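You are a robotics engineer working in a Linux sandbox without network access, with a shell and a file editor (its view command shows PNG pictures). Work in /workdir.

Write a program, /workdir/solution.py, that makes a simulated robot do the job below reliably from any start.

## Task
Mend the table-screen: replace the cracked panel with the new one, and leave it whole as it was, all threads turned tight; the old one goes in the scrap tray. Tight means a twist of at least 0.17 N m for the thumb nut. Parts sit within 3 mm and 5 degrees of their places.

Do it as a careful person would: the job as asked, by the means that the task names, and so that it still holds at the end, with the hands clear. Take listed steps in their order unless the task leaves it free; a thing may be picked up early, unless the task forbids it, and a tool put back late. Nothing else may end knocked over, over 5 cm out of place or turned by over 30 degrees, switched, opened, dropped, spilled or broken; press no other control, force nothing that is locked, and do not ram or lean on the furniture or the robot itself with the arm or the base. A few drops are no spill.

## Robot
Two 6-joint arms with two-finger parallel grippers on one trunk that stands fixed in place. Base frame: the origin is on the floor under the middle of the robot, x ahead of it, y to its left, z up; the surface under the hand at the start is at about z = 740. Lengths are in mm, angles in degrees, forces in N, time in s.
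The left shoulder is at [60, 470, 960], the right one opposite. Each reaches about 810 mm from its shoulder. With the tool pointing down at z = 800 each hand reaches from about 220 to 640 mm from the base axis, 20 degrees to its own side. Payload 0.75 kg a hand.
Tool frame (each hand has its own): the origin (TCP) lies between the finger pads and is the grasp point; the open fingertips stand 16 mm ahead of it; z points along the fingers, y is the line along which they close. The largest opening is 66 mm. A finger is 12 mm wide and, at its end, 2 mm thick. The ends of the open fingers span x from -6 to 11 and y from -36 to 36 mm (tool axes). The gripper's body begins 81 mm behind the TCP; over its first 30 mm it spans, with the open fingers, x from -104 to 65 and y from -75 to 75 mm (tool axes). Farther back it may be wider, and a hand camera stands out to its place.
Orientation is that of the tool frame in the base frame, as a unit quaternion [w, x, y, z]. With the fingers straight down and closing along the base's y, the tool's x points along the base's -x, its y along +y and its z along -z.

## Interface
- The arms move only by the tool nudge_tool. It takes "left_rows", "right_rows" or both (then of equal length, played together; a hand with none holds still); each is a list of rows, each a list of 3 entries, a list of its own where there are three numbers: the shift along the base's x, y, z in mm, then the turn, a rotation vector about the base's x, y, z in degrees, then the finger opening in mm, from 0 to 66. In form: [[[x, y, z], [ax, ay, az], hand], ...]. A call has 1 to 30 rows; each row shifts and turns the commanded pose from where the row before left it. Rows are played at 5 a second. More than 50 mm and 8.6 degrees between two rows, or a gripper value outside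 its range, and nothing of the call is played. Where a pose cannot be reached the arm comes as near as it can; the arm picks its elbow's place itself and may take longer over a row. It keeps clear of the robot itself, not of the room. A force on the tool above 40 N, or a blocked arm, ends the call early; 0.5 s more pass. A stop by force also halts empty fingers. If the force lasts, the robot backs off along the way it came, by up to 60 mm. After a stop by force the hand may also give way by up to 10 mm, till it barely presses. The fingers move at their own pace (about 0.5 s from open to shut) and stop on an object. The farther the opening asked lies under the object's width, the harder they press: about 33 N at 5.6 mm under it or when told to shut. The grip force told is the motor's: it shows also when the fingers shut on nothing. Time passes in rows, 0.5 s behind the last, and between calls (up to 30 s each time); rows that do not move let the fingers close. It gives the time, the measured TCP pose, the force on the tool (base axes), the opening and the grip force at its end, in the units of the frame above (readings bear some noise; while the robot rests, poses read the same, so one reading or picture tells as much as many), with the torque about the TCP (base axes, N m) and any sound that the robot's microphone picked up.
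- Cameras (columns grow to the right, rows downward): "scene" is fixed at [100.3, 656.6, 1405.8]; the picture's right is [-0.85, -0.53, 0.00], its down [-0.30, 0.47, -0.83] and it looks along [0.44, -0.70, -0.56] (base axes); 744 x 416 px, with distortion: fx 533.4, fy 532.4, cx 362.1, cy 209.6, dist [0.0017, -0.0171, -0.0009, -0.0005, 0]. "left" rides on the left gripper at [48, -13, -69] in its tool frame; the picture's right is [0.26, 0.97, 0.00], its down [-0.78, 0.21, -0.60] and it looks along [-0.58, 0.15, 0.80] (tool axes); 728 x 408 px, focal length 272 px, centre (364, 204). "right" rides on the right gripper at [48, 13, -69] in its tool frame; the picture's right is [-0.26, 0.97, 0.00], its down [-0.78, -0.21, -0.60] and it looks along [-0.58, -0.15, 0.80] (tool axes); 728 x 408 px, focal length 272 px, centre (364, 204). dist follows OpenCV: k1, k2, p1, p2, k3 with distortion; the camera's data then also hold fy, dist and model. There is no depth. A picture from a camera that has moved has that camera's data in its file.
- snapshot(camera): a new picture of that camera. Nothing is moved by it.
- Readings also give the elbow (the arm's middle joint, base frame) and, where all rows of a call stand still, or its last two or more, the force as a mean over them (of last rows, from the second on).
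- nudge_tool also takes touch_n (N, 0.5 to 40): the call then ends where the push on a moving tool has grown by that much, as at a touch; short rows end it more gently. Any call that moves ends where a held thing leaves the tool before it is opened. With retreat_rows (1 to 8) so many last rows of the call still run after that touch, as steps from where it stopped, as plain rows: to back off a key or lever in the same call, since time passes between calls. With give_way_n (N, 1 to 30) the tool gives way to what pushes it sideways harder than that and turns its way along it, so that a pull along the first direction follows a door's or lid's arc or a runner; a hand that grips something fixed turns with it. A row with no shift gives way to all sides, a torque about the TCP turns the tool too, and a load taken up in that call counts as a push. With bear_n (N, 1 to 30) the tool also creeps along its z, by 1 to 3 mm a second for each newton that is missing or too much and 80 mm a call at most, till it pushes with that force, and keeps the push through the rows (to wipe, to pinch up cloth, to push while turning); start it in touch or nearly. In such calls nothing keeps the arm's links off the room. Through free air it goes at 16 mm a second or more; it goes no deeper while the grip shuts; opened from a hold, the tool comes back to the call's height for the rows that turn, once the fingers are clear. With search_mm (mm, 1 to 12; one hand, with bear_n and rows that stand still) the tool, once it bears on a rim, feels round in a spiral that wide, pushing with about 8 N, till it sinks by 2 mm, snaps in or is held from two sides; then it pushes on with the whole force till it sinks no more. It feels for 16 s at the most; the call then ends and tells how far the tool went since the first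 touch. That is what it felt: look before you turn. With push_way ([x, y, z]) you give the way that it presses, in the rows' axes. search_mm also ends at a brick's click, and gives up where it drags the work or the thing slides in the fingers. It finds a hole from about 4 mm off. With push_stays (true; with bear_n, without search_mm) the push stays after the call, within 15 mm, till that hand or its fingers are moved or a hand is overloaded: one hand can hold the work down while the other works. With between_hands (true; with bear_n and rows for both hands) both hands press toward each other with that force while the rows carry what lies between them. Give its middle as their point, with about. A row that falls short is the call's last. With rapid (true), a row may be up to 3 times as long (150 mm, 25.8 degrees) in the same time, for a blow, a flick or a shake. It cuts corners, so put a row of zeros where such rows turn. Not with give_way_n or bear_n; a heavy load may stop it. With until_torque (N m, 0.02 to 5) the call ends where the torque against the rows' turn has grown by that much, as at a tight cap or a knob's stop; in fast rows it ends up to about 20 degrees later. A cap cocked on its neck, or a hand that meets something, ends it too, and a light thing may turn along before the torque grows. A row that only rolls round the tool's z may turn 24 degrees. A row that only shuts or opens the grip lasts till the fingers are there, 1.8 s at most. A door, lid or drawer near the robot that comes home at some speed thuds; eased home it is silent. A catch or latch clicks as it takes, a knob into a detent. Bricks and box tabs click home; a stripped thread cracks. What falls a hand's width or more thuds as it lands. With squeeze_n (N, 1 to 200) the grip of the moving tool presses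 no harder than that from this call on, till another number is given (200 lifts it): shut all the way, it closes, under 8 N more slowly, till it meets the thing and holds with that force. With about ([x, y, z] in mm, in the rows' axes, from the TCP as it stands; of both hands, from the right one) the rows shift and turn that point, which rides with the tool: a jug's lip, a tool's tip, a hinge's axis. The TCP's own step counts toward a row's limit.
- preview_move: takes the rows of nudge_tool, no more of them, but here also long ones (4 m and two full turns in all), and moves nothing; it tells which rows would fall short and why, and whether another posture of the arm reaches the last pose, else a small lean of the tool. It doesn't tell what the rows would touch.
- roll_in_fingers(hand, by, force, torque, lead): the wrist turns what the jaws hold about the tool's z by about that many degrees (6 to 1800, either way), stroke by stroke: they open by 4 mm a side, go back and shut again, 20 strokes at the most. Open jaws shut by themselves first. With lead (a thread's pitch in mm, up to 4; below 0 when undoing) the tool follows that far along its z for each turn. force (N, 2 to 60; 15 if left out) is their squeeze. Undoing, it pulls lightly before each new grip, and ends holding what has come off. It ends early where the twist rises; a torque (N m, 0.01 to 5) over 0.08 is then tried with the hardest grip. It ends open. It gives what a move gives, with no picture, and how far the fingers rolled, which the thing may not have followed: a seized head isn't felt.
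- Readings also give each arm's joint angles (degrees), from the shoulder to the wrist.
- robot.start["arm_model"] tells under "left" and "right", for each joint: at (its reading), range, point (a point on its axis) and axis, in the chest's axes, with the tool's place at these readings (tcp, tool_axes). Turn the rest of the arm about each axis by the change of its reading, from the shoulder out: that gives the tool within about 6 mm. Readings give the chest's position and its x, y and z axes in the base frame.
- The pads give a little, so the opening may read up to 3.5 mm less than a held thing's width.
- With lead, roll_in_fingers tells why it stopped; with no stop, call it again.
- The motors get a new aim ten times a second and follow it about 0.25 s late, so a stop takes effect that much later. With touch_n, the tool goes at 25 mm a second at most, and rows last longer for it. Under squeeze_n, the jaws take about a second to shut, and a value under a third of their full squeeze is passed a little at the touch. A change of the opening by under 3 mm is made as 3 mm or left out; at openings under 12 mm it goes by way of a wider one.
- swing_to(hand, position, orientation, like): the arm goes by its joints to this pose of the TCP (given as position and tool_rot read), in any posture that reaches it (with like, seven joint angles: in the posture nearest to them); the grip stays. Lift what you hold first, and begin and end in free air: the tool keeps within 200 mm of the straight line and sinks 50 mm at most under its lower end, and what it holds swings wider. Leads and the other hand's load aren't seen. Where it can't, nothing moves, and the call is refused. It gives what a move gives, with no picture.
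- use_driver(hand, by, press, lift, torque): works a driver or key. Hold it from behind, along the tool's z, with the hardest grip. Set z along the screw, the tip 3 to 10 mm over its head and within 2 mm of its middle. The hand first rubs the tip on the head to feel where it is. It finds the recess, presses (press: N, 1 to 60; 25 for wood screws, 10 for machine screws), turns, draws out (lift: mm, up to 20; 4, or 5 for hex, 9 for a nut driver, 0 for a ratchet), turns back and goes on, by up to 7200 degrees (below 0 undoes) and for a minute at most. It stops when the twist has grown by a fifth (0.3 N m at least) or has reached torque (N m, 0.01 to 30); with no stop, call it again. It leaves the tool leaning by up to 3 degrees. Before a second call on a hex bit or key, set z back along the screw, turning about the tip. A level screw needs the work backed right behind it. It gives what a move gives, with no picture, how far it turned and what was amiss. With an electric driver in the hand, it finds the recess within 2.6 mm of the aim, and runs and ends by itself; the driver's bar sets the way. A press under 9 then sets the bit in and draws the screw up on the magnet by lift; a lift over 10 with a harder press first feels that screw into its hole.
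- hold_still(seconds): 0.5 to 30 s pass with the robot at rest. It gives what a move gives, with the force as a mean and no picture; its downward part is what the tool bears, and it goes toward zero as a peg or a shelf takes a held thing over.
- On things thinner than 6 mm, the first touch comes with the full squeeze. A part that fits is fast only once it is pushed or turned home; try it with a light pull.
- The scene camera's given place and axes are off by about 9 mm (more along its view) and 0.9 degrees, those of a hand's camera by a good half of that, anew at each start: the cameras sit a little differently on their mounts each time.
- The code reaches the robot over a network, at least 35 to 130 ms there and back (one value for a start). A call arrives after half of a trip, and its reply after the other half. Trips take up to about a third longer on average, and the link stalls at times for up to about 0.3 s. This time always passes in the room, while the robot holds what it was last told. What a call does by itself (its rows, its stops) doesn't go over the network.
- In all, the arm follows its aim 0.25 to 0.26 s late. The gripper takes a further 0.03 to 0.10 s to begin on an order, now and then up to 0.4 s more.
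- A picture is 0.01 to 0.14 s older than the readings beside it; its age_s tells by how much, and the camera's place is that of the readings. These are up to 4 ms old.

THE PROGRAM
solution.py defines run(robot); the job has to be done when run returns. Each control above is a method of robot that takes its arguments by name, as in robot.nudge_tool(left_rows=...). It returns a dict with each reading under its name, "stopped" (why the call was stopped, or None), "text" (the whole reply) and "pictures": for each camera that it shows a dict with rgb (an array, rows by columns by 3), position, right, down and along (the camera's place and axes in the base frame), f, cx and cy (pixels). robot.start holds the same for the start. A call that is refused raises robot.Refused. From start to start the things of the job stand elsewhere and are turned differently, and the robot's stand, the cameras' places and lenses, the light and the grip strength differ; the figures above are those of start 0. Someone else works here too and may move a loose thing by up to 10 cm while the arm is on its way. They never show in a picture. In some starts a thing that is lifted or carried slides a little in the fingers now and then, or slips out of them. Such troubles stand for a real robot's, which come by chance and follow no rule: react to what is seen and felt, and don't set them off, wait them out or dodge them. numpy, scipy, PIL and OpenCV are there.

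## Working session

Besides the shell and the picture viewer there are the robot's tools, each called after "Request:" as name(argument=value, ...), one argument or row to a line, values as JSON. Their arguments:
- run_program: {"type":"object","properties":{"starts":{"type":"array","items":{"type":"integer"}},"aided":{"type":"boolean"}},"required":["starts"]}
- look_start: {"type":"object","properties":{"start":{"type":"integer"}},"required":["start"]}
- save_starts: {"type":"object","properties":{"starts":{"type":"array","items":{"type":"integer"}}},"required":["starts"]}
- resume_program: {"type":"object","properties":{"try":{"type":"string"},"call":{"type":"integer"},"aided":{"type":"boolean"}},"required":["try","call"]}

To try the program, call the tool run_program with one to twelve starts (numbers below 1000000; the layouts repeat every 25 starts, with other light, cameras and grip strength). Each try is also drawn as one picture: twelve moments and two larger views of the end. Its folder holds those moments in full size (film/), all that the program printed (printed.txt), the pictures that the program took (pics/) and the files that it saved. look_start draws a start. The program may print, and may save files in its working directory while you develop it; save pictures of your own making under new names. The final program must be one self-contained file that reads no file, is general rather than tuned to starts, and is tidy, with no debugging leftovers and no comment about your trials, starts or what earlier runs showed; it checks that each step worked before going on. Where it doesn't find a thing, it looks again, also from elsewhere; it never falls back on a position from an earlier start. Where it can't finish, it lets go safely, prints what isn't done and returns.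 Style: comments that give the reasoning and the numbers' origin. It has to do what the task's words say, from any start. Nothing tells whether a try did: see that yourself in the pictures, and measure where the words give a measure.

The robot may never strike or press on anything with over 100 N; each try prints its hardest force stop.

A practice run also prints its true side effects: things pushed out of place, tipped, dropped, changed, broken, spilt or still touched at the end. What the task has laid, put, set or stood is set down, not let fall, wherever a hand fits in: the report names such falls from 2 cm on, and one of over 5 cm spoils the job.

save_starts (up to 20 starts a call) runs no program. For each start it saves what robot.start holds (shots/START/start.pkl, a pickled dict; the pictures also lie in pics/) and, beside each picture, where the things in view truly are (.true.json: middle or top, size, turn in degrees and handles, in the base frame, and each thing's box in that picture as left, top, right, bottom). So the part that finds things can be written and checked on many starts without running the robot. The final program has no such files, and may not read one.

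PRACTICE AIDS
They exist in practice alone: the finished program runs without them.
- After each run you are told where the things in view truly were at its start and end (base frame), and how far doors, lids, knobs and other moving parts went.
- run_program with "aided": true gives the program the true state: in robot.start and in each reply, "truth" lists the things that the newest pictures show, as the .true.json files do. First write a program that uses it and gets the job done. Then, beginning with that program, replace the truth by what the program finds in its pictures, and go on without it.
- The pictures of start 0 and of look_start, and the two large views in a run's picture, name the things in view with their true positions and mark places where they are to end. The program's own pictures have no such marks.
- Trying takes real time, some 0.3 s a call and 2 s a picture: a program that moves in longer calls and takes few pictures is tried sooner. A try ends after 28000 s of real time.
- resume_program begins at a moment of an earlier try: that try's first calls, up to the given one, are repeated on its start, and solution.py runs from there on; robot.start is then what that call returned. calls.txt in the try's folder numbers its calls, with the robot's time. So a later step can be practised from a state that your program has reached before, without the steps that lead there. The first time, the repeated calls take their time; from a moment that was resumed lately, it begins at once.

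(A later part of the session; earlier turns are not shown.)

View /workdir/dev/g.png

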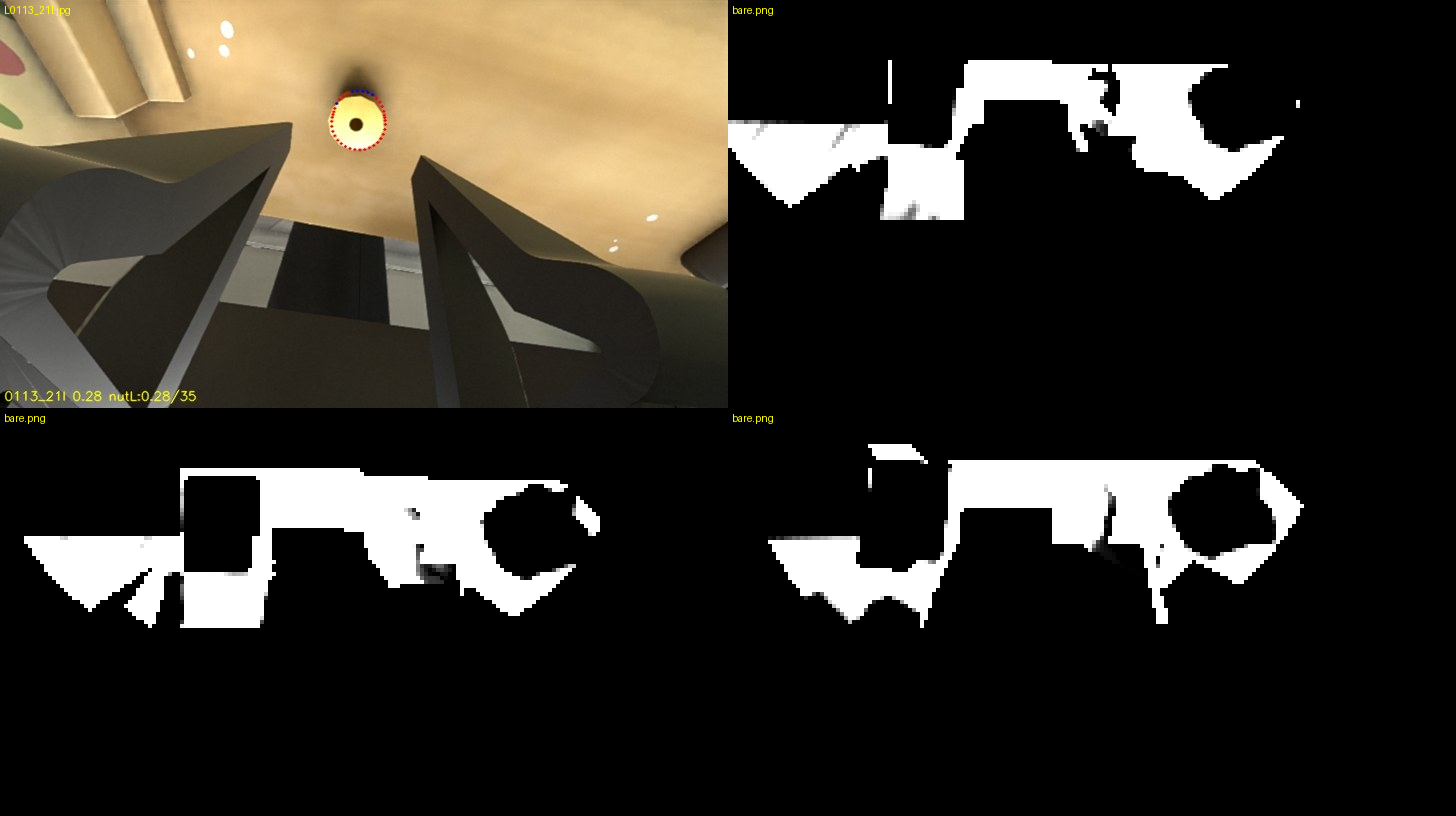

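```bash
cd /workdir; wc -l src/*.py dev/*.py; cat src/a_base.py src/b_shapes.py src/c_camera.py
```

```text
    79 src/a_base.py
   148 src/b_shapes.py
   219 src/c_camera.py
   278 src/d_arm.py
   324 src/e_scene.py
   232 src/f_work.py
   392 src/g_job.py
    27 dev/arm.py
    31 dev/ba.py
    23 dev/col.py
    11 dev/crop.py
    30 dev/e1.py
    14 dev/e2.py
    13 dev/e3.py
    20 dev/e4.py
    12 dev/e5.py
    14 dev/e6.py
    29 dev/findtest.py
   104 dev/fing.py
    32 dev/fric.py
    20 dev/fric2.py
    10 dev/grid.py
    70 dev/harness.py
    12 dev/lags.py
    14 dev/lay.py
     9 dev/lib.py
     8 dev/mont.py
    10 dev/paints.py
    23 dev/roll.py
    53 dev/stand.py
    39 dev/stats.py
    20 dev/t1.py
    30 dev/top.py
    87 dev/v0.py
    53 dev/xlib.py
  2490 total
from functools import lru_cache
from itertools import product

import cv2
import numpy as np
from scipy.ndimage import map_coordinates
from scipy.spatial.transform import Rotation

# Lengths are in mm and angles in degrees. A pose is a 4 x 4 matrix. A twist is a small change
# of pose: three turns, then three shifts.
RAD = np.pi / 180
UP = np.array([0.0, 0.0, 1.0])
DOWN = np.diag([-1.0, 1.0, -1.0])  # fingers straight down, closing along the base's y
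inv = np.linalg.inv
norm = np.linalg.norm


class Trouble(Exception):
    """A step that did not work; the text says what was seen or felt."""


def turn(vector):
    return Rotation.from_rotvec(vector, degrees=True).as_matrix()


def turn_of(matrix):
    return Rotation.from_matrix(matrix).as_rotvec(degrees=True)


def pose(place=(0, 0, 0), axes=None):
    out = np.eye(4)
    out[:3, 3] = place
    if axes is not None:
        out[:3, :3] = axes
    return out


def upright(x, y, z, yaw):
    return pose((x, y, z), turn(UP * yaw))


def yaw_of(frame):
    return np.degrees(np.arctan2(frame[1, 0], frame[0, 0]))


def tilt_of(frame):
    return np.degrees(np.arccos(min(1.0, abs(frame[2, 2]))))


def shifted(frame, by):
    return pose(by) @ frame


def apply(frame, points):
    return np.asarray(points, float) @ frame[:3, :3].T + frame[:3, 3]


def between(start, end):
    """The twist from one pose to another, in base axes, about the poses' own origin."""
    return np.r_[turn_of(end[:3, :3] @ start[:3, :3].T), end[:3, 3] - start[:3, 3]]


def twisted(frame, twist):
    """The pose after a twist that is given in its own axes."""
    return frame @ pose(twist[3:], turn(twist[:3]))


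def carry(frame):
    """The matrix that restates a twist in the frame's own axes as one of its parent frame."""
    out = np.zeros((6, 6))
    out[:3, :3] = out[3:, 3:] = frame[:3, :3]
    out[3:, :3] = np.cross(frame[:3, 3], frame[:3, :3].T).T * RAD
    return out


def wrap(angle, period=360.0):
    return (angle + period / 2) % period - period / 2


# ---------------------------------------------------------------------------------------------
# Shapes. Each thing is a few convex prisms, sized from close pictures of it.
# ---------------------------------------------------------------------------------------------
NOTHING, GREEN, CREAM, BRASS, BLACK, WOOD, OTHER = range(7)

TABLE = 740.0
STUD_Y = 88.0       # the studs stand this far either side of the screen's middle
BASE_TOP = 20.0     # heights above the table: the foot of the panel,
POST_TOP = 140.0    # the posts' ends, on which the rail lies,
RAIL_TOP = 152.0    # the rail's top, on which the nuts bear,
STUD_TOP = 165.0    # and the tips of the studs
NUT_HIGH = 15.0
PANEL_HALF, PANEL_HIGH = 80.5, 118.0
HOLDER_FLOOR = 8.0  # the new panel stands this high in its holder
TRAY_FLOOR, TRAY_RIM = 4.0, 30.0


class Prism:
    """A convex outline drawn out along one axis, with sample points on its edges and faces."""

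    def __init__(self, outline, span, paint, axis=2, trust=1.0):
        outline = np.asarray(outline, float)
        following = np.roll(outline, -1, 0)
        if np.sum(outline[:, 0] * following[:, 1] - outline[:, 1] * following[:, 0]) < 0:
            outline = outline[::-1]
        n = len(outline)
        side = np.roll(outline, -1, 0) - outline
        outward = np.c_[side[:, 1], -side[:, 0]] / norm(side, axis=1)[:, None]
        low, high = sorted(span)
        self.corners = np.roll(np.r_[np.c_[outline, np.full(n, low)],
                                     np.c_[outline, np.full(n, high)]], axis + 1, 1)
        self.normals = np.roll(np.r_[np.c_[outward, np.zeros(n)], [[0, 0, -1], [0, 0, 1]]],
                               axis + 1, 1)
        self.levels = np.r_[(outward * outline).sum(1), -low, high]
        self.paint, self.trust = paint, trust
        self.middle = self.corners.mean(0)
        self.radius = norm(self.corners - self.middle, axis=1).max()
        # An edge is two corners and the two faces that meet in it; it gets a point every 4 mm.
        i = np.arange(n)
        j = (i + 1) % n
        edges = np.r_[np.c_[i, j, i, np.full(n, n)], np.c_[i + n, j + n, i, np.full(n, n + 1)],
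                      np.c_[j, j + n, i, j]]
        points, steps, faces = [], [], []
        for a, b, *pair in edges:
            along = self.corners[b] - self.corners[a]
            count = max(1, round(norm(along) / 4))
            points += [self.corners[a] + along * (k + 0.5) / count for k in range(count)]
            steps += [along / count] * count
            faces += [pair] * count
        self.points, self.steps, self.faces = np.array(points), np.array(steps), np.array(faces)

    def patches(self, random):
        """Random points on the faces, about one to 150 mm2, and their normals times their areas."""
        n = len(self.corners) // 2
        i = np.arange(n)
        j = (i + 1) % n
        triangles = np.r_[np.c_[i, j, j + n, i], np.c_[i, i + n, j + n, i],
                          np.c_[0 * i, i, j, 0 * i + n], np.c_[0 * i + n, i + n, j + n, 0 * i + n + 1]]
        corners = self.corners[triangles[:, :3]]
        areas = norm(np.cross(corners[:, 1] - corners[:, 0], corners[:, 2] - corners[:, 0]), axis=1) / 2
        count = int(np.clip(areas.sum() / 150, 40, 250))
        pick = np.searchsorted(np.cumsum(areas), (np.arange(count) + 0.5) / count * areas.sum())
        points = np.einsum("nk,nkd->nd", random.dirichlet([1, 1, 1], count), corners[pick])
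        return points, self.normals[triangles[pick, 3]] * areas.sum() / count

    def gap(self, points):
        """How far points (in the prism's frame) lie outside; never more than the true gap."""
        return (points @ self.normals.T - self.levels).max(-1)


def box(x, y, z, paint, trust=1.0):
    return Prism([(x[0], y[0]), (x[1], y[0]), (x[1], y[1]), (x[0], y[1])], z, paint, 2, trust)


def disc(y, radius, z, paint, trust=1.0, sides=32):
    angle = np.arange(sides) * 2 * np.pi / sides
    return Prism(np.c_[radius * np.cos(angle), y + radius * np.sin(angle)], z, paint, 2, trust)


def stand_shape():
    # The base's edges are rounded and its long sides are beaded, so its outline counts less.
    parts = [box((-40.1, 40.1), (-108.9, 108.9), (3, 17), GREEN, 0.4),
             box((-37, 37), (-106, 106), (0, BASE_TOP), GREEN, 0),
             box((-42, 42), (-105, 105), (7, 13), OTHER, 0)]
    height = (BASE_TOP, POST_TOP)
    for side in (1, -1):
        cheek = (side * 73.3, side * 81.5)
        parts += [box((-10.7, 10.7), (side * 81.5, side * 97.7), height, GREEN),
                  box((-10.7, -3.6), cheek, height, GREEN), box((3.6, 10.7), cheek, height, GREEN),
                  disc(side * STUD_Y, 3, (POST_TOP, STUD_TOP), OTHER, 0, 8)]
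    return parts


def rail_shape():
    angle = np.linspace(0, np.pi, 17)
    crest = np.c_[48 * np.cos(angle), 12 + 16.8 * np.sin(angle)]
    return [box((-11.8, 11.8), (-103.8, 103.8), (0.1, 11.9), GREEN),
            Prism(crest, (-5.2, 5.2), GREEN, 0, 0.4)]


def nut_shape():
    # The twelve-sided head, 25 mm over its corners, is taken as round; a collar lies under it.
    return [disc(0, 12.2, (4.5, NUT_HIGH), BRASS), disc(0, 7.9, (0, 4.5), BRASS, 0.5, 16)]


def panel_shape():
    return [box((-3, 3), (-PANEL_HALF, PANEL_HALF), (0, PANEL_HIGH), CREAM)]


def holder_shape():
    """The slotted holder, in the frame of the panel that stands in it."""
    return [box((-35, 35), (-50, 50), (-HOLDER_FLOOR, 0), OTHER, 0),
            box((-20, 20), (-50, 50), (0, 30 - HOLDER_FLOOR), OTHER, 0)]


def tray_shape():
    """220 x 170 mm, long side along x, with rounded corners."""
    outline = [(sx * x, sy * y) for sx, sy, order in ((1, 1, 1), (-1, 1, -1), (-1, -1, 1), (1, -1, -1))
               for x, y in ((110, 74), (107, 82), (99, 85))[::order]]
    walls = [box((-98, 98), (side * 81, side * 84.5), (1, TRAY_RIM - 0.5), BLACK, 0) for side in (1, -1)]
    walls += [box((side * 106, side * 109.5), (-73, 73), (1, TRAY_RIM - 0.5), BLACK, 0) for side in (1, -1)]
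    return [Prism(outline, (0, TRAY_RIM), BLACK, 2, 0.3)] + walls


def leaflet_shape():
    """The room that is left to the leaflet, which leans back behind the screen (screen's frame)."""
    return [Prism([(0, 52), (280, 200), (280, 260), (0, 260)], (-150, 330), NOTHING, 1, 0)]


PLATFORM = box((0, 160), (-400, 400), (780, 880), OTHER, 0)  # the front of what bears the arms


@lru_cache
def gripper_shape(opening):
    """The fingers, the camera, the body and the wrist of a gripper, in its tool frame."""
    parts = [box((-104, 65), (-75, 75), (-111, -81), OTHER, 0),
             box((-104, 80), (-80, 80), (-150, -111), OTHER, 0),
             box((-50, 50), (-50, 50), (-240, -150), OTHER, 0),
             box((30, 75), (-40, 40), (-81, -58), OTHER, 0)]
    for side in (1, -1):
        inner = side * opening / 2
        parts += [Prism([(16, -2), (16, 9), (0, 12), (0, -8)], (inner, inner + side * 9), OTHER, 1, 0),
                  Prism([(0, -8), (0, 12), (-27, 18), (-27, -17)], (inner, inner + side * 21), OTHER, 1, 0),
                  Prism([(-27, -17), (-27, 18), (-42, 24), (-81, 24), (-81, -35)],
                        (inner + side * 3, inner + side * 45), OTHER, 1, 0)]
    return parts


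# ---------------------------------------------------------------------------------------------
# Pictures
# ---------------------------------------------------------------------------------------------
# The three straight edges that a finger shows to its own hand's camera (outer, inner and tip),
# in tool axes for the finger on the +y side of a shut gripper. They were triangulated from
# pictures at several openings. Behind them: which side of each edge is the finger.
FINGER_EDGES = np.array([[[8.56, 2.21, 15], [16.71, 19.36, -25]],
                         [[-1.15, -0.14, 15], [-23.32, 6.07, -45]],
                         [[7.5, -0.04, 15.34], [-1.0, -0.21, 14.96]]])
FINGER_SIDES = np.array([1, -1, -1])
FINGER_HULLS = [np.array([[8.6, 2.2, 15.3], [8.6, 0, 15.3], [-1.2, -0.2, 15.3], [-1.2, 2.2, 15.3],
                          [-27, 7, -55], [17.5, 21, -29], [17.5, 4.5, -29], [-27, 33, -55]]),
                np.array([[17.5, 21, -29], [17.5, 4.5, -29], [-27, 7, -55], [24, 6, -42],
                          [24, 27, -42], [24, 6, -58], [24, 45, -52], [-27, 45, -62],
                          [-27, 7, -75], [10, 7, -70]])]
TIP = 15.5  # the fingertips' way ahead of the TCP


def finger(points, side, opening):
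    return (points + [0, opening / 2, 0]) * [1, side, 1]


def sample(image, pixels):
    return map_coordinates(image, [pixels[..., 1], pixels[..., 0]], order=1, mode="nearest")


def ramp(value, zero, one):
    return np.clip((value - zero) / (one - zero), 0, 1)


class Camera:
    """A hand's camera: its lens, and its mount (its pose in the tool frame)."""

    def __init__(self, picture, tool):
        axes = Rotation.from_matrix(np.c_[picture["right"], picture["down"], picture["along"]])
        self.told = inv(tool) @ pose(picture["position"], axes.as_matrix())
        self.mount = self.told
        self.f = picture["f"]
        self.centre = np.array([picture["cx"], picture["cy"]]) - 0.5
        self.size = np.array(picture["rgb"].shape[1::-1])

    def pixel(self, points):
        return points[..., :2] / np.maximum(points[..., 2:], 1.0) * self.f + self.centre

    def ray(self, pixels):
        return np.c_[(pixels - self.centre) / self.f, np.ones(len(pixels))]

    def slope(self, points, normals):
        """How far a point's image moves along the normal for a twist in the camera's frame."""
        depth = points[:, 2:]
        pull = self.f / depth * np.c_[normals, -(normals * points[:, :2]).sum(1) / depth[:, 0]]
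        return np.c_[np.cross(points, pull) * RAD, pull]

    def finger_mask(self, opening):
        mask = np.zeros(self.size[::-1], np.uint8)
        for side in (1, -1):
            for hull in FINGER_HULLS:
                points = apply(inv(self.mount), finger(hull, side, opening))
                points[:, 2] = np.maximum(points[:, 2], 6)
                cv2.fillConvexPoly(mask, cv2.convexHull(np.int32(self.pixel(points))), 1)
        return cv2.dilate(mask, cv2.getStructuringElement(cv2.MORPH_ELLIPSE, (9, 9)))

    def _finger_points(self, mount, opening):
        """Points on the fingers' edges (camera frame), with the image normals that point out."""
        points, normals = [], []
        for side in (1, -1):
            for edge, inside, count in zip(FINGER_EDGES, FINGER_SIDES, (30, 30, 8)):
                a, b = apply(inv(mount), finger(edge, side, opening))
                along = self.pixel(b) - self.pixel(a)
                points.append(a + (b - a) * np.linspace(0.06, 0.9, count)[:, None])
                normals.append(np.tile(along[::-1] * [1, -1] * inside * side / norm(along), (count, 1)))
        return np.concatenate(points), np.concatenate(normals)

    def calibrate(self, shots):
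        """Find the true mount from pictures (rgb, opening) of the hand's own open fingers."""
        greys = [(cv2.GaussianBlur(rgb.astype(np.float32).mean(2), (0, 0), 0.6), opening)
                 for rgb, opening in shots]
        # The mount is off by some 5 mm, most along the view: first try all shifts to 3 times that.
        across = np.arange(-11, 11.1, 1.0)
        shifts = np.stack(np.meshgrid(across, across, np.arange(-18, 18.1, 2)), -1).reshape(-1, 3)
        score = 0
        for grey, opening in greys:
            points, normals = (part[::3] for part in self._finger_points(self.told, opening))
            dark = np.minimum(cv2.GaussianBlur(grey, (0, 0), 1), 110)
            at = self.pixel(points - shifts[:, None])
            score = score + (sample(dark, at + 3 * normals) - sample(dark, at - 3 * normals)).sum(1)
        off = np.r_[0, 0, 0, shifts[score.argmax()]]
        prior = np.diag(1 / np.array([0.35, 0.35, 0.35, 4, 4, 6]) ** 2)
        for reach in (6, 4, 3, 2, 2, 2):
            hessian, gradient, misses = prior.copy(), prior @ off, []
            for grey, opening in greys:
                points, normals = self._finger_points(twisted(self.told, off), opening)
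                steps = np.arange(-reach - 2, reach + 2.1, 0.25)
                profile = sample(grey, self.pixel(points)[:, None] + steps[:, None] * normals[:, None])
                rise = np.gradient(profile, axis=1) * 4
                peak = rise[:, 8:-8].argmax(1) + 8
                rows, window = np.arange(len(points))[:, None], peak[:, None] + np.arange(-5, 6)
                top = rise[rows, window]
                weight = np.maximum(top - 0.4 * top[:, 5:6], 0) + 1e-9
                miss = (weight * steps[window]).sum(1) / weight.sum(1)
                good = (top[:, 5] > 8) & (profile[rows[:, 0], peak - 8] < 95)
                slope = self.slope(points, normals)
                trust = good / (0.4 ** 2 + (2 * miss / reach) ** 2 * 0.64)
                hessian += slope.T @ (slope * trust[:, None])
                gradient += slope.T @ (trust * miss)
                misses.append(np.where(good, np.abs(miss), 9))
            off = off - np.linalg.solve(hessian, gradient)
        self.mount = twisted(self.told, off)
        return np.mean(np.concatenate(misses) < 0.6)


class Shot:
    """One picture, with how much each pixel looks like each paint (0 to 1)."""

    def __init__(self, camera, rgb, opening):
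        self.camera = camera
        self.rgb = rgb.astype(np.float32)
        self.mask = camera.finger_mask(opening)
        soft = cv2.GaussianBlur(self.rgb, (0, 0), 0.8) + 6
        # The fingers are a neutral grey in every picture, so they give the camera's colour cast.
        grey = soft[(cv2.erode(self.mask, np.ones((25, 25), np.uint8)) > 0) & (soft.mean(2) < 95)]
        cast = np.median(grey, 0) if len(grey) else np.full(3, 48.0)
        # Measured as (log green/red, log green/blue) against that grey: green paint (0.19, 0.31),
        # brass (-0.21, 0.71), table (-0.16, 0.32), paper (0, 0), panel from (0, 0.12) in the
        # light to (-0.09, 0.3) in the shade, and its petals (-0.4, 0).
        a = np.log(soft[..., 1] / soft[..., 0] * cast[0] / cast[1])
        b = np.log(soft[..., 1] / soft[..., 2] * cast[2] / cast[1])
        light = soft[..., 1] / cast[1]
        plain = ramp(a, -0.125, -0.085) * ramp(b, 0.45, 0.36)
        petal = ramp(b - a / 2, 0.33, 0.27) * ramp(a, -0.5, -0.44)
        cream = (np.maximum(plain, petal) * ramp(a, 0.13, 0.06) * ramp(b - a / 3, 0.04, 0.08)
                 * ramp(light, 1.4, 2.0))
        # The panel's top edge is often overexposed to white. So is paper, but that is wide.
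        white = np.float32(ramp(soft.min(2), 185, 215))
        white -= 0.45 * cv2.morphologyEx(white, cv2.MORPH_OPEN, np.ones((21, 21), np.uint8))
        self.paint = {
            GREEN: ramp(np.minimum(a, b), 0.06, 0.15),
            CREAM: np.maximum(cream, white),
            BRASS: ramp(a + b, 0.2, 0.32) * ramp(a, 0.08, 0.01),
            BLACK: ramp(np.hypot(a, b) - 0.1 * ramp(light, 2.0, 1.5), 0.22, 0.12) * ramp(light, 2.6, 2.0),
            WOOD: (ramp(a, -0.05, -0.1) * ramp(a, -0.36, -0.3) * ramp(b, 0.14, 0.2)
                   * ramp(b, 0.58, 0.5))}

    def free(self, pixels, border=4):
        """Which pixels lie in the picture and aren't behind the hand's own fingers."""
        inside = ((pixels > border) & (pixels < self.camera.size - 1 - border)).all(-1)
        at = np.int32(np.where(inside[..., None], pixels + 0.5, 0))
        return inside & (self.mask[at[..., 1], at[..., 0]] == 0)

    def find_edges(self, outline, reach):
        """For each outline point, the way (pixels, outward) to its paint's edge, and if found."""
        steps = np.arange(-reach - 2.5, reach + 2.6, 0.5)
        line = outline.pixels[:, None] + steps[:, None] * outline.normals[:, None]
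        along = outline.normals[:, None, ::-1] * [-1, 1]
        colour = sum(np.stack([sample(self.rgb[..., c], line + k * along) for c in range(3)], -1)
                     for k in (-1, 0, 1)) / 3
        like = np.zeros(line.shape[:2])
        for paint in np.unique(outline.paint):
            these = outline.paint == paint
            like[these] = sample(self.paint[paint], line[these])
        # The paint says which edge is meant; the colour's half-way point says where it lies.
        drop = (like[:, :-10] + like[:, 2:-8] - like[:, 8:-2] - like[:, 10:]) / 2 * outline.sign[:, None]
        change = norm(colour[:, 2:] - colour[:, :-2], axis=2)[:, 4:-4]
        steps = steps[5:-5]
        best = (np.clip(drop, 0, 1) ** 2 * np.sqrt(change) * np.exp(-(steps / reach) ** 2 / 4)).argmax(1)
        rows = np.arange(len(best))
        window = colour[rows[:, None], best[:, None] + np.arange(11)]
        contrast = window[:, -2:].mean(1) - window[:, :2].mean(1)
        rise = np.diff((window * contrast[:, None]).sum(2), axis=1)
        weight = np.maximum(rise - 0.35 * rise.max(1, keepdims=True), 0) + 1e-9
        way = steps[best] + (weight * (np.arange(10) - 4.5) / 2).sum(1) / weight.sum(1)
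        return way, (drop[rows, best] > 0.35) & (norm(contrast, axis=1) > 12)


def first_hit(solids, rays):
    """Depth and index of the first solid (prism, pose in the camera's frame) on each ray."""
    depth, index = np.full(len(rays), np.inf), np.full(len(rays), -1)
    for k, (prism, frame) in enumerate(solids):
        normals = prism.normals @ frame[:3, :3].T
        facing = rays @ normals.T
        facing[np.abs(facing) < 1e-9] = 1e-9
        cut = (prism.levels + normals @ frame[:3, 3]) / facing
        enter = np.where(facing < 0, cut, 0).max(1)
        hit = (enter > 0) & (enter < np.where(facing > 0, cut, np.inf).min(1)) & (enter < depth)
        depth[hit], index[hit] = enter[hit], k
    return depth, index


class Outline:
    """The points of some solids' outlines at which a change of paint ought to be seen."""

    def __init__(self, shot, solids, wanted):
        camera, rows = shot.camera, [np.zeros((0, 7))]
        for k in wanted:
            prism, frame = solids[k]
            front = prism.levels + prism.normals @ frame[:3, :3].T @ frame[:3, 3] < 0
            rim = front[prism.faces[:, 0]] != front[prism.faces[:, 1]]
            points, steps = apply(frame, prism.points[rim]), prism.steps[rim] @ frame[:3, :3].T
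            plane = np.cross(points, steps)
            plane *= -np.sign(plane @ apply(frame, prism.middle))[:, None]
            length = norm(camera.pixel(points + steps) - camera.pixel(points), axis=1)
            rows.append(np.c_[points, plane[:, :2] / (norm(plane[:, :2], axis=1)[:, None] + 1e-9),
                              prism.trust * np.minimum(1, length / 5), np.full(len(points), k)])
        rows = np.concatenate(rows)
        rows = rows[(rows[:, 2] > 20) & (rows[:, 5] > 0.03) & shot.free(camera.pixel(rows[:, :3]))]
        pixels, normals, solid = camera.pixel(rows[:, :3]), rows[:, 3:5], rows[:, 6].astype(int)
        paints = np.array([prism.paint for prism, _ in solids] + [NOTHING])
        (_, inner), (_, edge), (beyond, outer), (_, farther) = (
            first_hit(solids, camera.ray(pixels + way * normals)) for way in (-3, -0.3, 0.5, 3))
        own, other = paints[solid], paints[outer]
        keep = ((edge == solid) & (paints[inner] == own) & (other != own) & (other != OTHER)
                & (paints[farther] == other) & (beyond > rows[:, 2] - 2.5))
        self.points, self.pixels, self.normals = rows[keep, :3], pixels[keep], normals[keep]
        self.weight, self.solid = rows[keep, 5], solid[keep]
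        # Green is the surest paint, so an edge against green is sought as the start of green.
        self.paint = np.where(other == GREEN, GREEN, own)[keep]
        self.sign = np.where(other == GREEN, -1, 1)[keep]
```

```bash
cd /workdir; cat src/d_arm.py
```

```text
# ---------------------------------------------------------------------------------------------
# Arms
# ---------------------------------------------------------------------------------------------
JOINTS = [0, 1, 3, 4, 5, 6]  # of the seven that are read; the third is fixed
# From shoulder to wrist is 606 mm with the elbow straight. The last 13 mm take 24 degrees of
# the elbow, where the arm is no longer to be steered finely.
REACH = 593.0


class Friction:
    """How far each joint stops short of its aim: a sag by its load, and friction against its way.

    The lag is the sum of five terms, each with a factor that a Kalman filter learns: the load,
    the way, the way times the load, and two more that hold only near the present posture.
    """
    HALF = np.array([0.17, 0.75, 0.4, 0.2, 0.2, 0.22])  # usual friction, in degrees of lag

    def __init__(self):
        self.factors = np.zeros((6, 5))
        self.factors[:, 1] = self.HALF
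        self.factors[1:3, 0] = 0.6
        self.cov = np.array([np.diag(np.square(half * np.array([1, 0.4, 0.3, 0.3, 0.1]))) for half in self.HALF])

    @staticmethod
    def terms(load, way):
        return np.c_[load, way, way * np.abs(load), np.ones(6), way]

    def lag(self, load, way):
        return (self.terms(load, way) * self.factors).sum(1)

    def forget(self, travel):
        """What holds near one posture fades over some 20 degrees of travel."""
        kept = np.exp(-travel / 20)
        fade = np.array([1, 1, 1, kept, kept])
        self.factors *= fade
        self.cov *= np.outer(fade, fade)
        self.cov += (1.01 - kept ** 2) * self.HALF[:, None, None] ** 2 * np.diag([0, 0, 0, 0.2, 0.1]) ** 2

    def learn(self, load, way, lag, moved):
        terms = self.terms(load, way)
        miss = np.clip(lag - self.lag(load, way), -1, 1)
        for j in np.flatnonzero(way):
            if abs(moved[j]) < 0.01:
                miss[j] += 0.15 * way[j] * self.HALF[j]  # it has not moved: the friction is still higher
            gain = self.cov[j] @ terms[j] / (terms[j] @ self.cov[j] @ terms[j] + 0.1 ** 2)
            self.factors[j] += gain * miss[j]
            self.cov[j] -= np.outer(gain, terms[j] @ self.cov[j])


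class Arm:
    """One arm. Joint readings are off by constant offsets, which the Scene learns from pictures.

    Each joint also stops short of its aim by its friction, up to a degree (8 mm at the hand).
    The arm keeps track of its aim and of that lag both ways, and aims beyond by just as much.
    """

    def __init__(self, robot, name):
        start = robot.start
        model = start["arm_model"][name]
        chest = pose(start["chest position"], np.array(start["chest axes"]).T)
        self.robot, self.name = robot, name
        self.side = 1 if name == "left" else -1
        self.axes = np.array(model["axis"])[JOINTS] @ chest[:3, :3].T
        self.axes /= norm(self.axes, axis=1)[:, None]
        self.pivots = apply(chest, np.array(model["point"])[JOINTS])
        self.at = np.array(model["at"])[JOINTS]
        self.limits = np.array(model["range"])[JOINTS]
        self.rest = chest @ pose(model["tcp"], Rotation.from_matrix(np.array(model["tool_axes"]).T).as_matrix())
        self.shoulder = self.pivots[1]
        self.hand_length = norm(self.rest[:3, 3] - self.pivots[4])
        self.spin = np.sign(self.axes[5] @ self.rest[:3, 2])  # the last joint's way about the tool's z
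        self.offsets = np.zeros(6)
        self.slack = np.eye(4)  # what the offsets leave unexplained at this posture
        self.travel = 0.0       # joint travel since the last picture
        self.read(start)
        self.camera = Camera(start["pictures"][name], self.forward(self.q)[0])
        self.opening = 66.0
        self.friction = Friction()
        self.aim, self.command = self.q.copy(), self.forward(self.q)[0]
        self.known = False      # whether the aim is known: not at the start, nor after a stop

    # -- geometry --

    def forward(self, q):
        """The tool's pose at these joint angles, and its twist for a degree of each joint."""
        frame, axes, pivots = np.eye(4), [], []
        for axis, pivot, spin in zip(self.axes, self.pivots, turn(self.axes * (q - self.at)[:, None])):
            axes.append(frame[:3, :3] @ axis)
            pivots.append(frame[:3, :3] @ pivot + frame[:3, 3])
            frame = frame @ pose(pivot - spin @ pivot, spin)
        tool = frame @ self.rest
        return tool, np.r_[np.array(axes).T, np.cross(axes, tool[:3, 3] - np.array(pivots)).T * RAD]

    def stretch(self, tool):
        return norm(tool[:3, 3] - self.hand_length * tool[:3, 2] - self.shoulder)

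    def solve(self, tool, seed):
        """The joint angles nearest to the seed that give this pose, or None."""
        if self.stretch(tool) > REACH + 10:
            return None
        q = np.array(seed, float)
        scale = np.array([4, 4, 4, 1, 1, 1.0])
        for _ in range(60):
            now, slopes = self.forward(q)
            miss = between(now, tool) * scale
            if norm(miss) < 0.01:
                return q
            slopes = slopes * scale[:, None]
            step = np.linalg.solve(slopes.T @ slopes + 0.01 * np.eye(6), slopes.T @ miss)
            q += step * min(1, 15 / np.abs(step).max())
        return None

    def posture(self, tool, seed=None):
        """Joint readings that put the tool truly there, clear of the joints' limits, or None."""
        if seed is None:
            # Elbow up and wrist bent down, with the waist turned to the wrist.
            wrist = tool[:3, 3] - self.hand_length * tool[:3, 2] - self.shoulder
            waist = np.degrees(np.arctan2(wrist[1], wrist[0])) * self.axes[0, 2]
            seed = [waist, 20, 70, 0, 80, 0]
            seed[5] = np.clip(between(self.forward(seed)[0], tool)[:3] @ tool[:3, 2] * self.spin, -150, 150)
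        q = self.solve(tool @ inv(self.slack), seed + self.offsets)
        if q is None:
            return None
        q -= self.offsets
        if abs(q[5]) > 180:
            q[5] = wrap(q[5])
        inside = (q > self.limits[:, 0] + 2).all() and (q < self.limits[:, 1] - 2).all()
        return q if inside else None

    def tool_at(self, q):
        return self.forward(q + self.offsets)[0] @ self.slack

    def world(self):
        return self.tool_at(self.q)

    def read(self, reply):
        def get(key):
            return np.array(reply[self.name + "_" + key], float)
        # Angles are told to 0.1 degree, the place to 0.1 mm: together they are finer than either.
        told = pose(get("position"), Rotation.from_quat(np.roll(get("tool_rot"), -1)).as_matrix())
        q = get("joint angles")[JOINTS]
        tool, slopes = self.forward(q)
        weight = np.array([0.25, 0.25, 0.25, 0.1, 0.1, 0.1])
        q += np.linalg.solve(slopes.T @ (slopes * weight[:, None]) + np.eye(6),
                             slopes.T @ (weight * between(tool, told)))
        if hasattr(self, "q"):
            self.travel += norm((q - self.q) * [1, 1, 1, 1, 1, 0.3])
        self.q = q
        self.width, self.squeeze = float(get("grip_width")), float(get("grasp_force"))
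        self.twist = float(get("torque") @ told[:3, 2])

    # -- motion --

    def loads(self, q):
        """Gravity's torque on each joint, as a share of about the most that it can be."""
        tool, slopes = self.forward(q)
        sink = slopes[5] / RAD + np.cross(slopes[:3].T, -0.6 * self.hand_length * tool[:3, 2])[:, 2]
        return sink / [530, 530, 300, 80, 80, 80]

    def row_to(self, aim, opening):
        """The row that takes the command to this aim. The robot rounds shifts to 0.1 mm."""
        step = between(self.command, self.forward(aim)[0])
        shift, spin = np.round(step[3:], 1), np.round(step[:3], 2)
        self.command = pose(self.command[:3, 3] + shift, turn(spin) @ self.command[:3, :3])
        self.aim, self.opening = np.array(aim), opening
        return [shift.tolist(), spin.tolist(), float(opening)]

    def send(self, aims, opening=None, **options):
        """Play joint aims, one a row. Returns why the robot stopped early, or None."""
        opening = self.opening if opening is None else opening
        for k in range(0, len(aims), 30):
            rows = [self.row_to(aim, opening) for aim in aims[k:k + 30]]
            reply = self.robot.nudge_tool(**{self.name + "_rows": rows}, **options)
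            self.read(reply)
            if reply["stopped"]:
                self.known = False
                return reply["stopped"]
        return None

    def swing(self, q):
        """Go to these joint readings by swing_to, which makes the robot's aim known again."""
        told = self.forward(q)[0]
        quaternion = np.roll(Rotation.from_matrix(told[:3, :3]).as_quat(), 1)
        self.read(self.robot.swing_to(hand=self.name, position=told[:3, 3].tolist(),
                                      orientation=quaternion.tolist(), like=np.insert(q, 2, 0).tolist()))
        self.aim, self.command, self.known = np.array(q), told, True

    def follow(self, path, opening=None, learn=True):
        """Go through these joint readings, one a row, and leave the joints at ease."""
        if not self.known:
            self.swing(self.q + self.friction.lag(self.loads(self.q), np.zeros(6)))
        before = self.q.copy()
        steps = np.diff([before] + list(path), axis=0)
        # A joint that has under 0.04 degrees to go (0.3 mm at the hand) is left alone.
        live = np.abs(np.array(path) - before).max(0) > 0.04
        way, aims = np.zeros(6), []
        for k, q in enumerate(path):
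            ahead = steps[k:k + 2].sum(0)
            way = np.where(live & (np.abs(ahead) > 0.003), np.sign(ahead), way)
            lag = self.friction.lag(self.loads(q), way)
            if k == 0 and len(path) > 1:
                aims.append(before + lag)  # the first row only takes up the friction
            aims.append(q + lag)
        pull, load = aims[-1], self.loads(path[-1])
        aims += [pull, path[-1] + self.friction.lag(load, 0 * way)]
        fine = [self.aim]
        for aim in aims:
            fine += self.split(fine[-1], aim)
        stopped = self.send(fine[1:], opening)
        if stopped or np.abs(self.q - path[-1]).max() > 6:
            self.known = False
            raise Trouble(f"the {self.name} arm was stopped: {stopped or 'it fell short'}")
        self.friction.forget(norm(self.q - before))
        if learn:
            self.friction.learn(load, way, pull - self.q, self.q - before)

    def split(self, start, aim):
        """Aims that lead on to this one by steps within a row's 50 mm and 8.6 degrees."""
        step = between(self.forward(start)[0], self.forward(aim)[0])
        if norm(step[:3]) < 8.5 and norm(step[3:]) < 49:
            return [aim]
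        middle = (start + aim) / 2
        return self.split(start, middle) + self.split(middle, aim)

    @staticmethod
    def paced(count):
        """Fractions of the way for so many full rows, with a gentle start and end."""
        pace = np.array([1.0] if count <= 1 else [0.5] + [1.0] * (count - 1) + [0.5, 0.2])
        return np.cumsum(pace) / pace.sum()

    def trace(self, tools, opening=None, learn=True):
        """Take the tool through these poses, one a row."""
        path = [self.q]
        for tool in tools:
            path.append(self.posture(tool, path[-1]))
            if path[-1] is None or np.abs(path[-1] - path[-2]).max() > 60:
                raise Trouble(f"the {self.name} arm can't reach {np.round(tool[:3, 3])}")
        self.follow(path[1:], opening, learn)

    def line(self, goal, speed=100.0, opening=None, learn=True):
        """Move the tool in a straight line (speed in mm/s)."""
        here = self.world()
        step = between(here, goal)
        count = int(np.ceil(5 * max(norm(step[3:]) / speed, norm(step[:3]) / 30)))
        self.trace([pose(here[:3, 3] + part * step[3:], turn(part * step[:3]) @ here[:3, :3])
                    for part in self.paced(count)], opening, learn)

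    def joint_path(self, stops, speed=200.0):
        """Rows through these postures by the joints, which keeps them inside their limits."""
        path = [self.q]
        for q in stops:
            start = path[-1]
            step = between(self.tool_at(start), self.tool_at(q))
            rows = max(5 * norm(step[3:]) / speed, norm(step[:3]) / 7.5, np.abs(q - start).max() / 7.5)
            path += [start + (q - start) * part for part in self.paced(int(np.ceil(rows)))]
        return path[1:]

    def settle(self, goal, within=0.8, tries=3):
        """Correct till the tool is at the goal. Returns how far off it stays.

        A small move ends about 1 mm from its aim, by chance, so it is simply made again.
        """
        for k in range(tries + 1):
            miss = between(self.world(), goal)
            off = max(norm(miss[3:] * [1, 1, 0.6]), 1.2 * norm(miss[:3]))
            if off < within or k == tries:
                return off
            self.line(goal, 30)

    def grip(self, opening, force=None):
        self.send([self.aim], opening, **({} if force is None else {"squeeze_n": force}))

    def roll(self, to, step=23.0, **options):
        """Turn the last joint alone, so that friction holds the rest of the arm where it is."""
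        start, by = self.aim.copy(), to - self.aim[5]
        count = max(1, int(np.ceil(abs(by) / step)))
        return self.send([start + [0, 0, 0, 0, 0, by * (k + 1) / count] for k in range(count)], **options)
```

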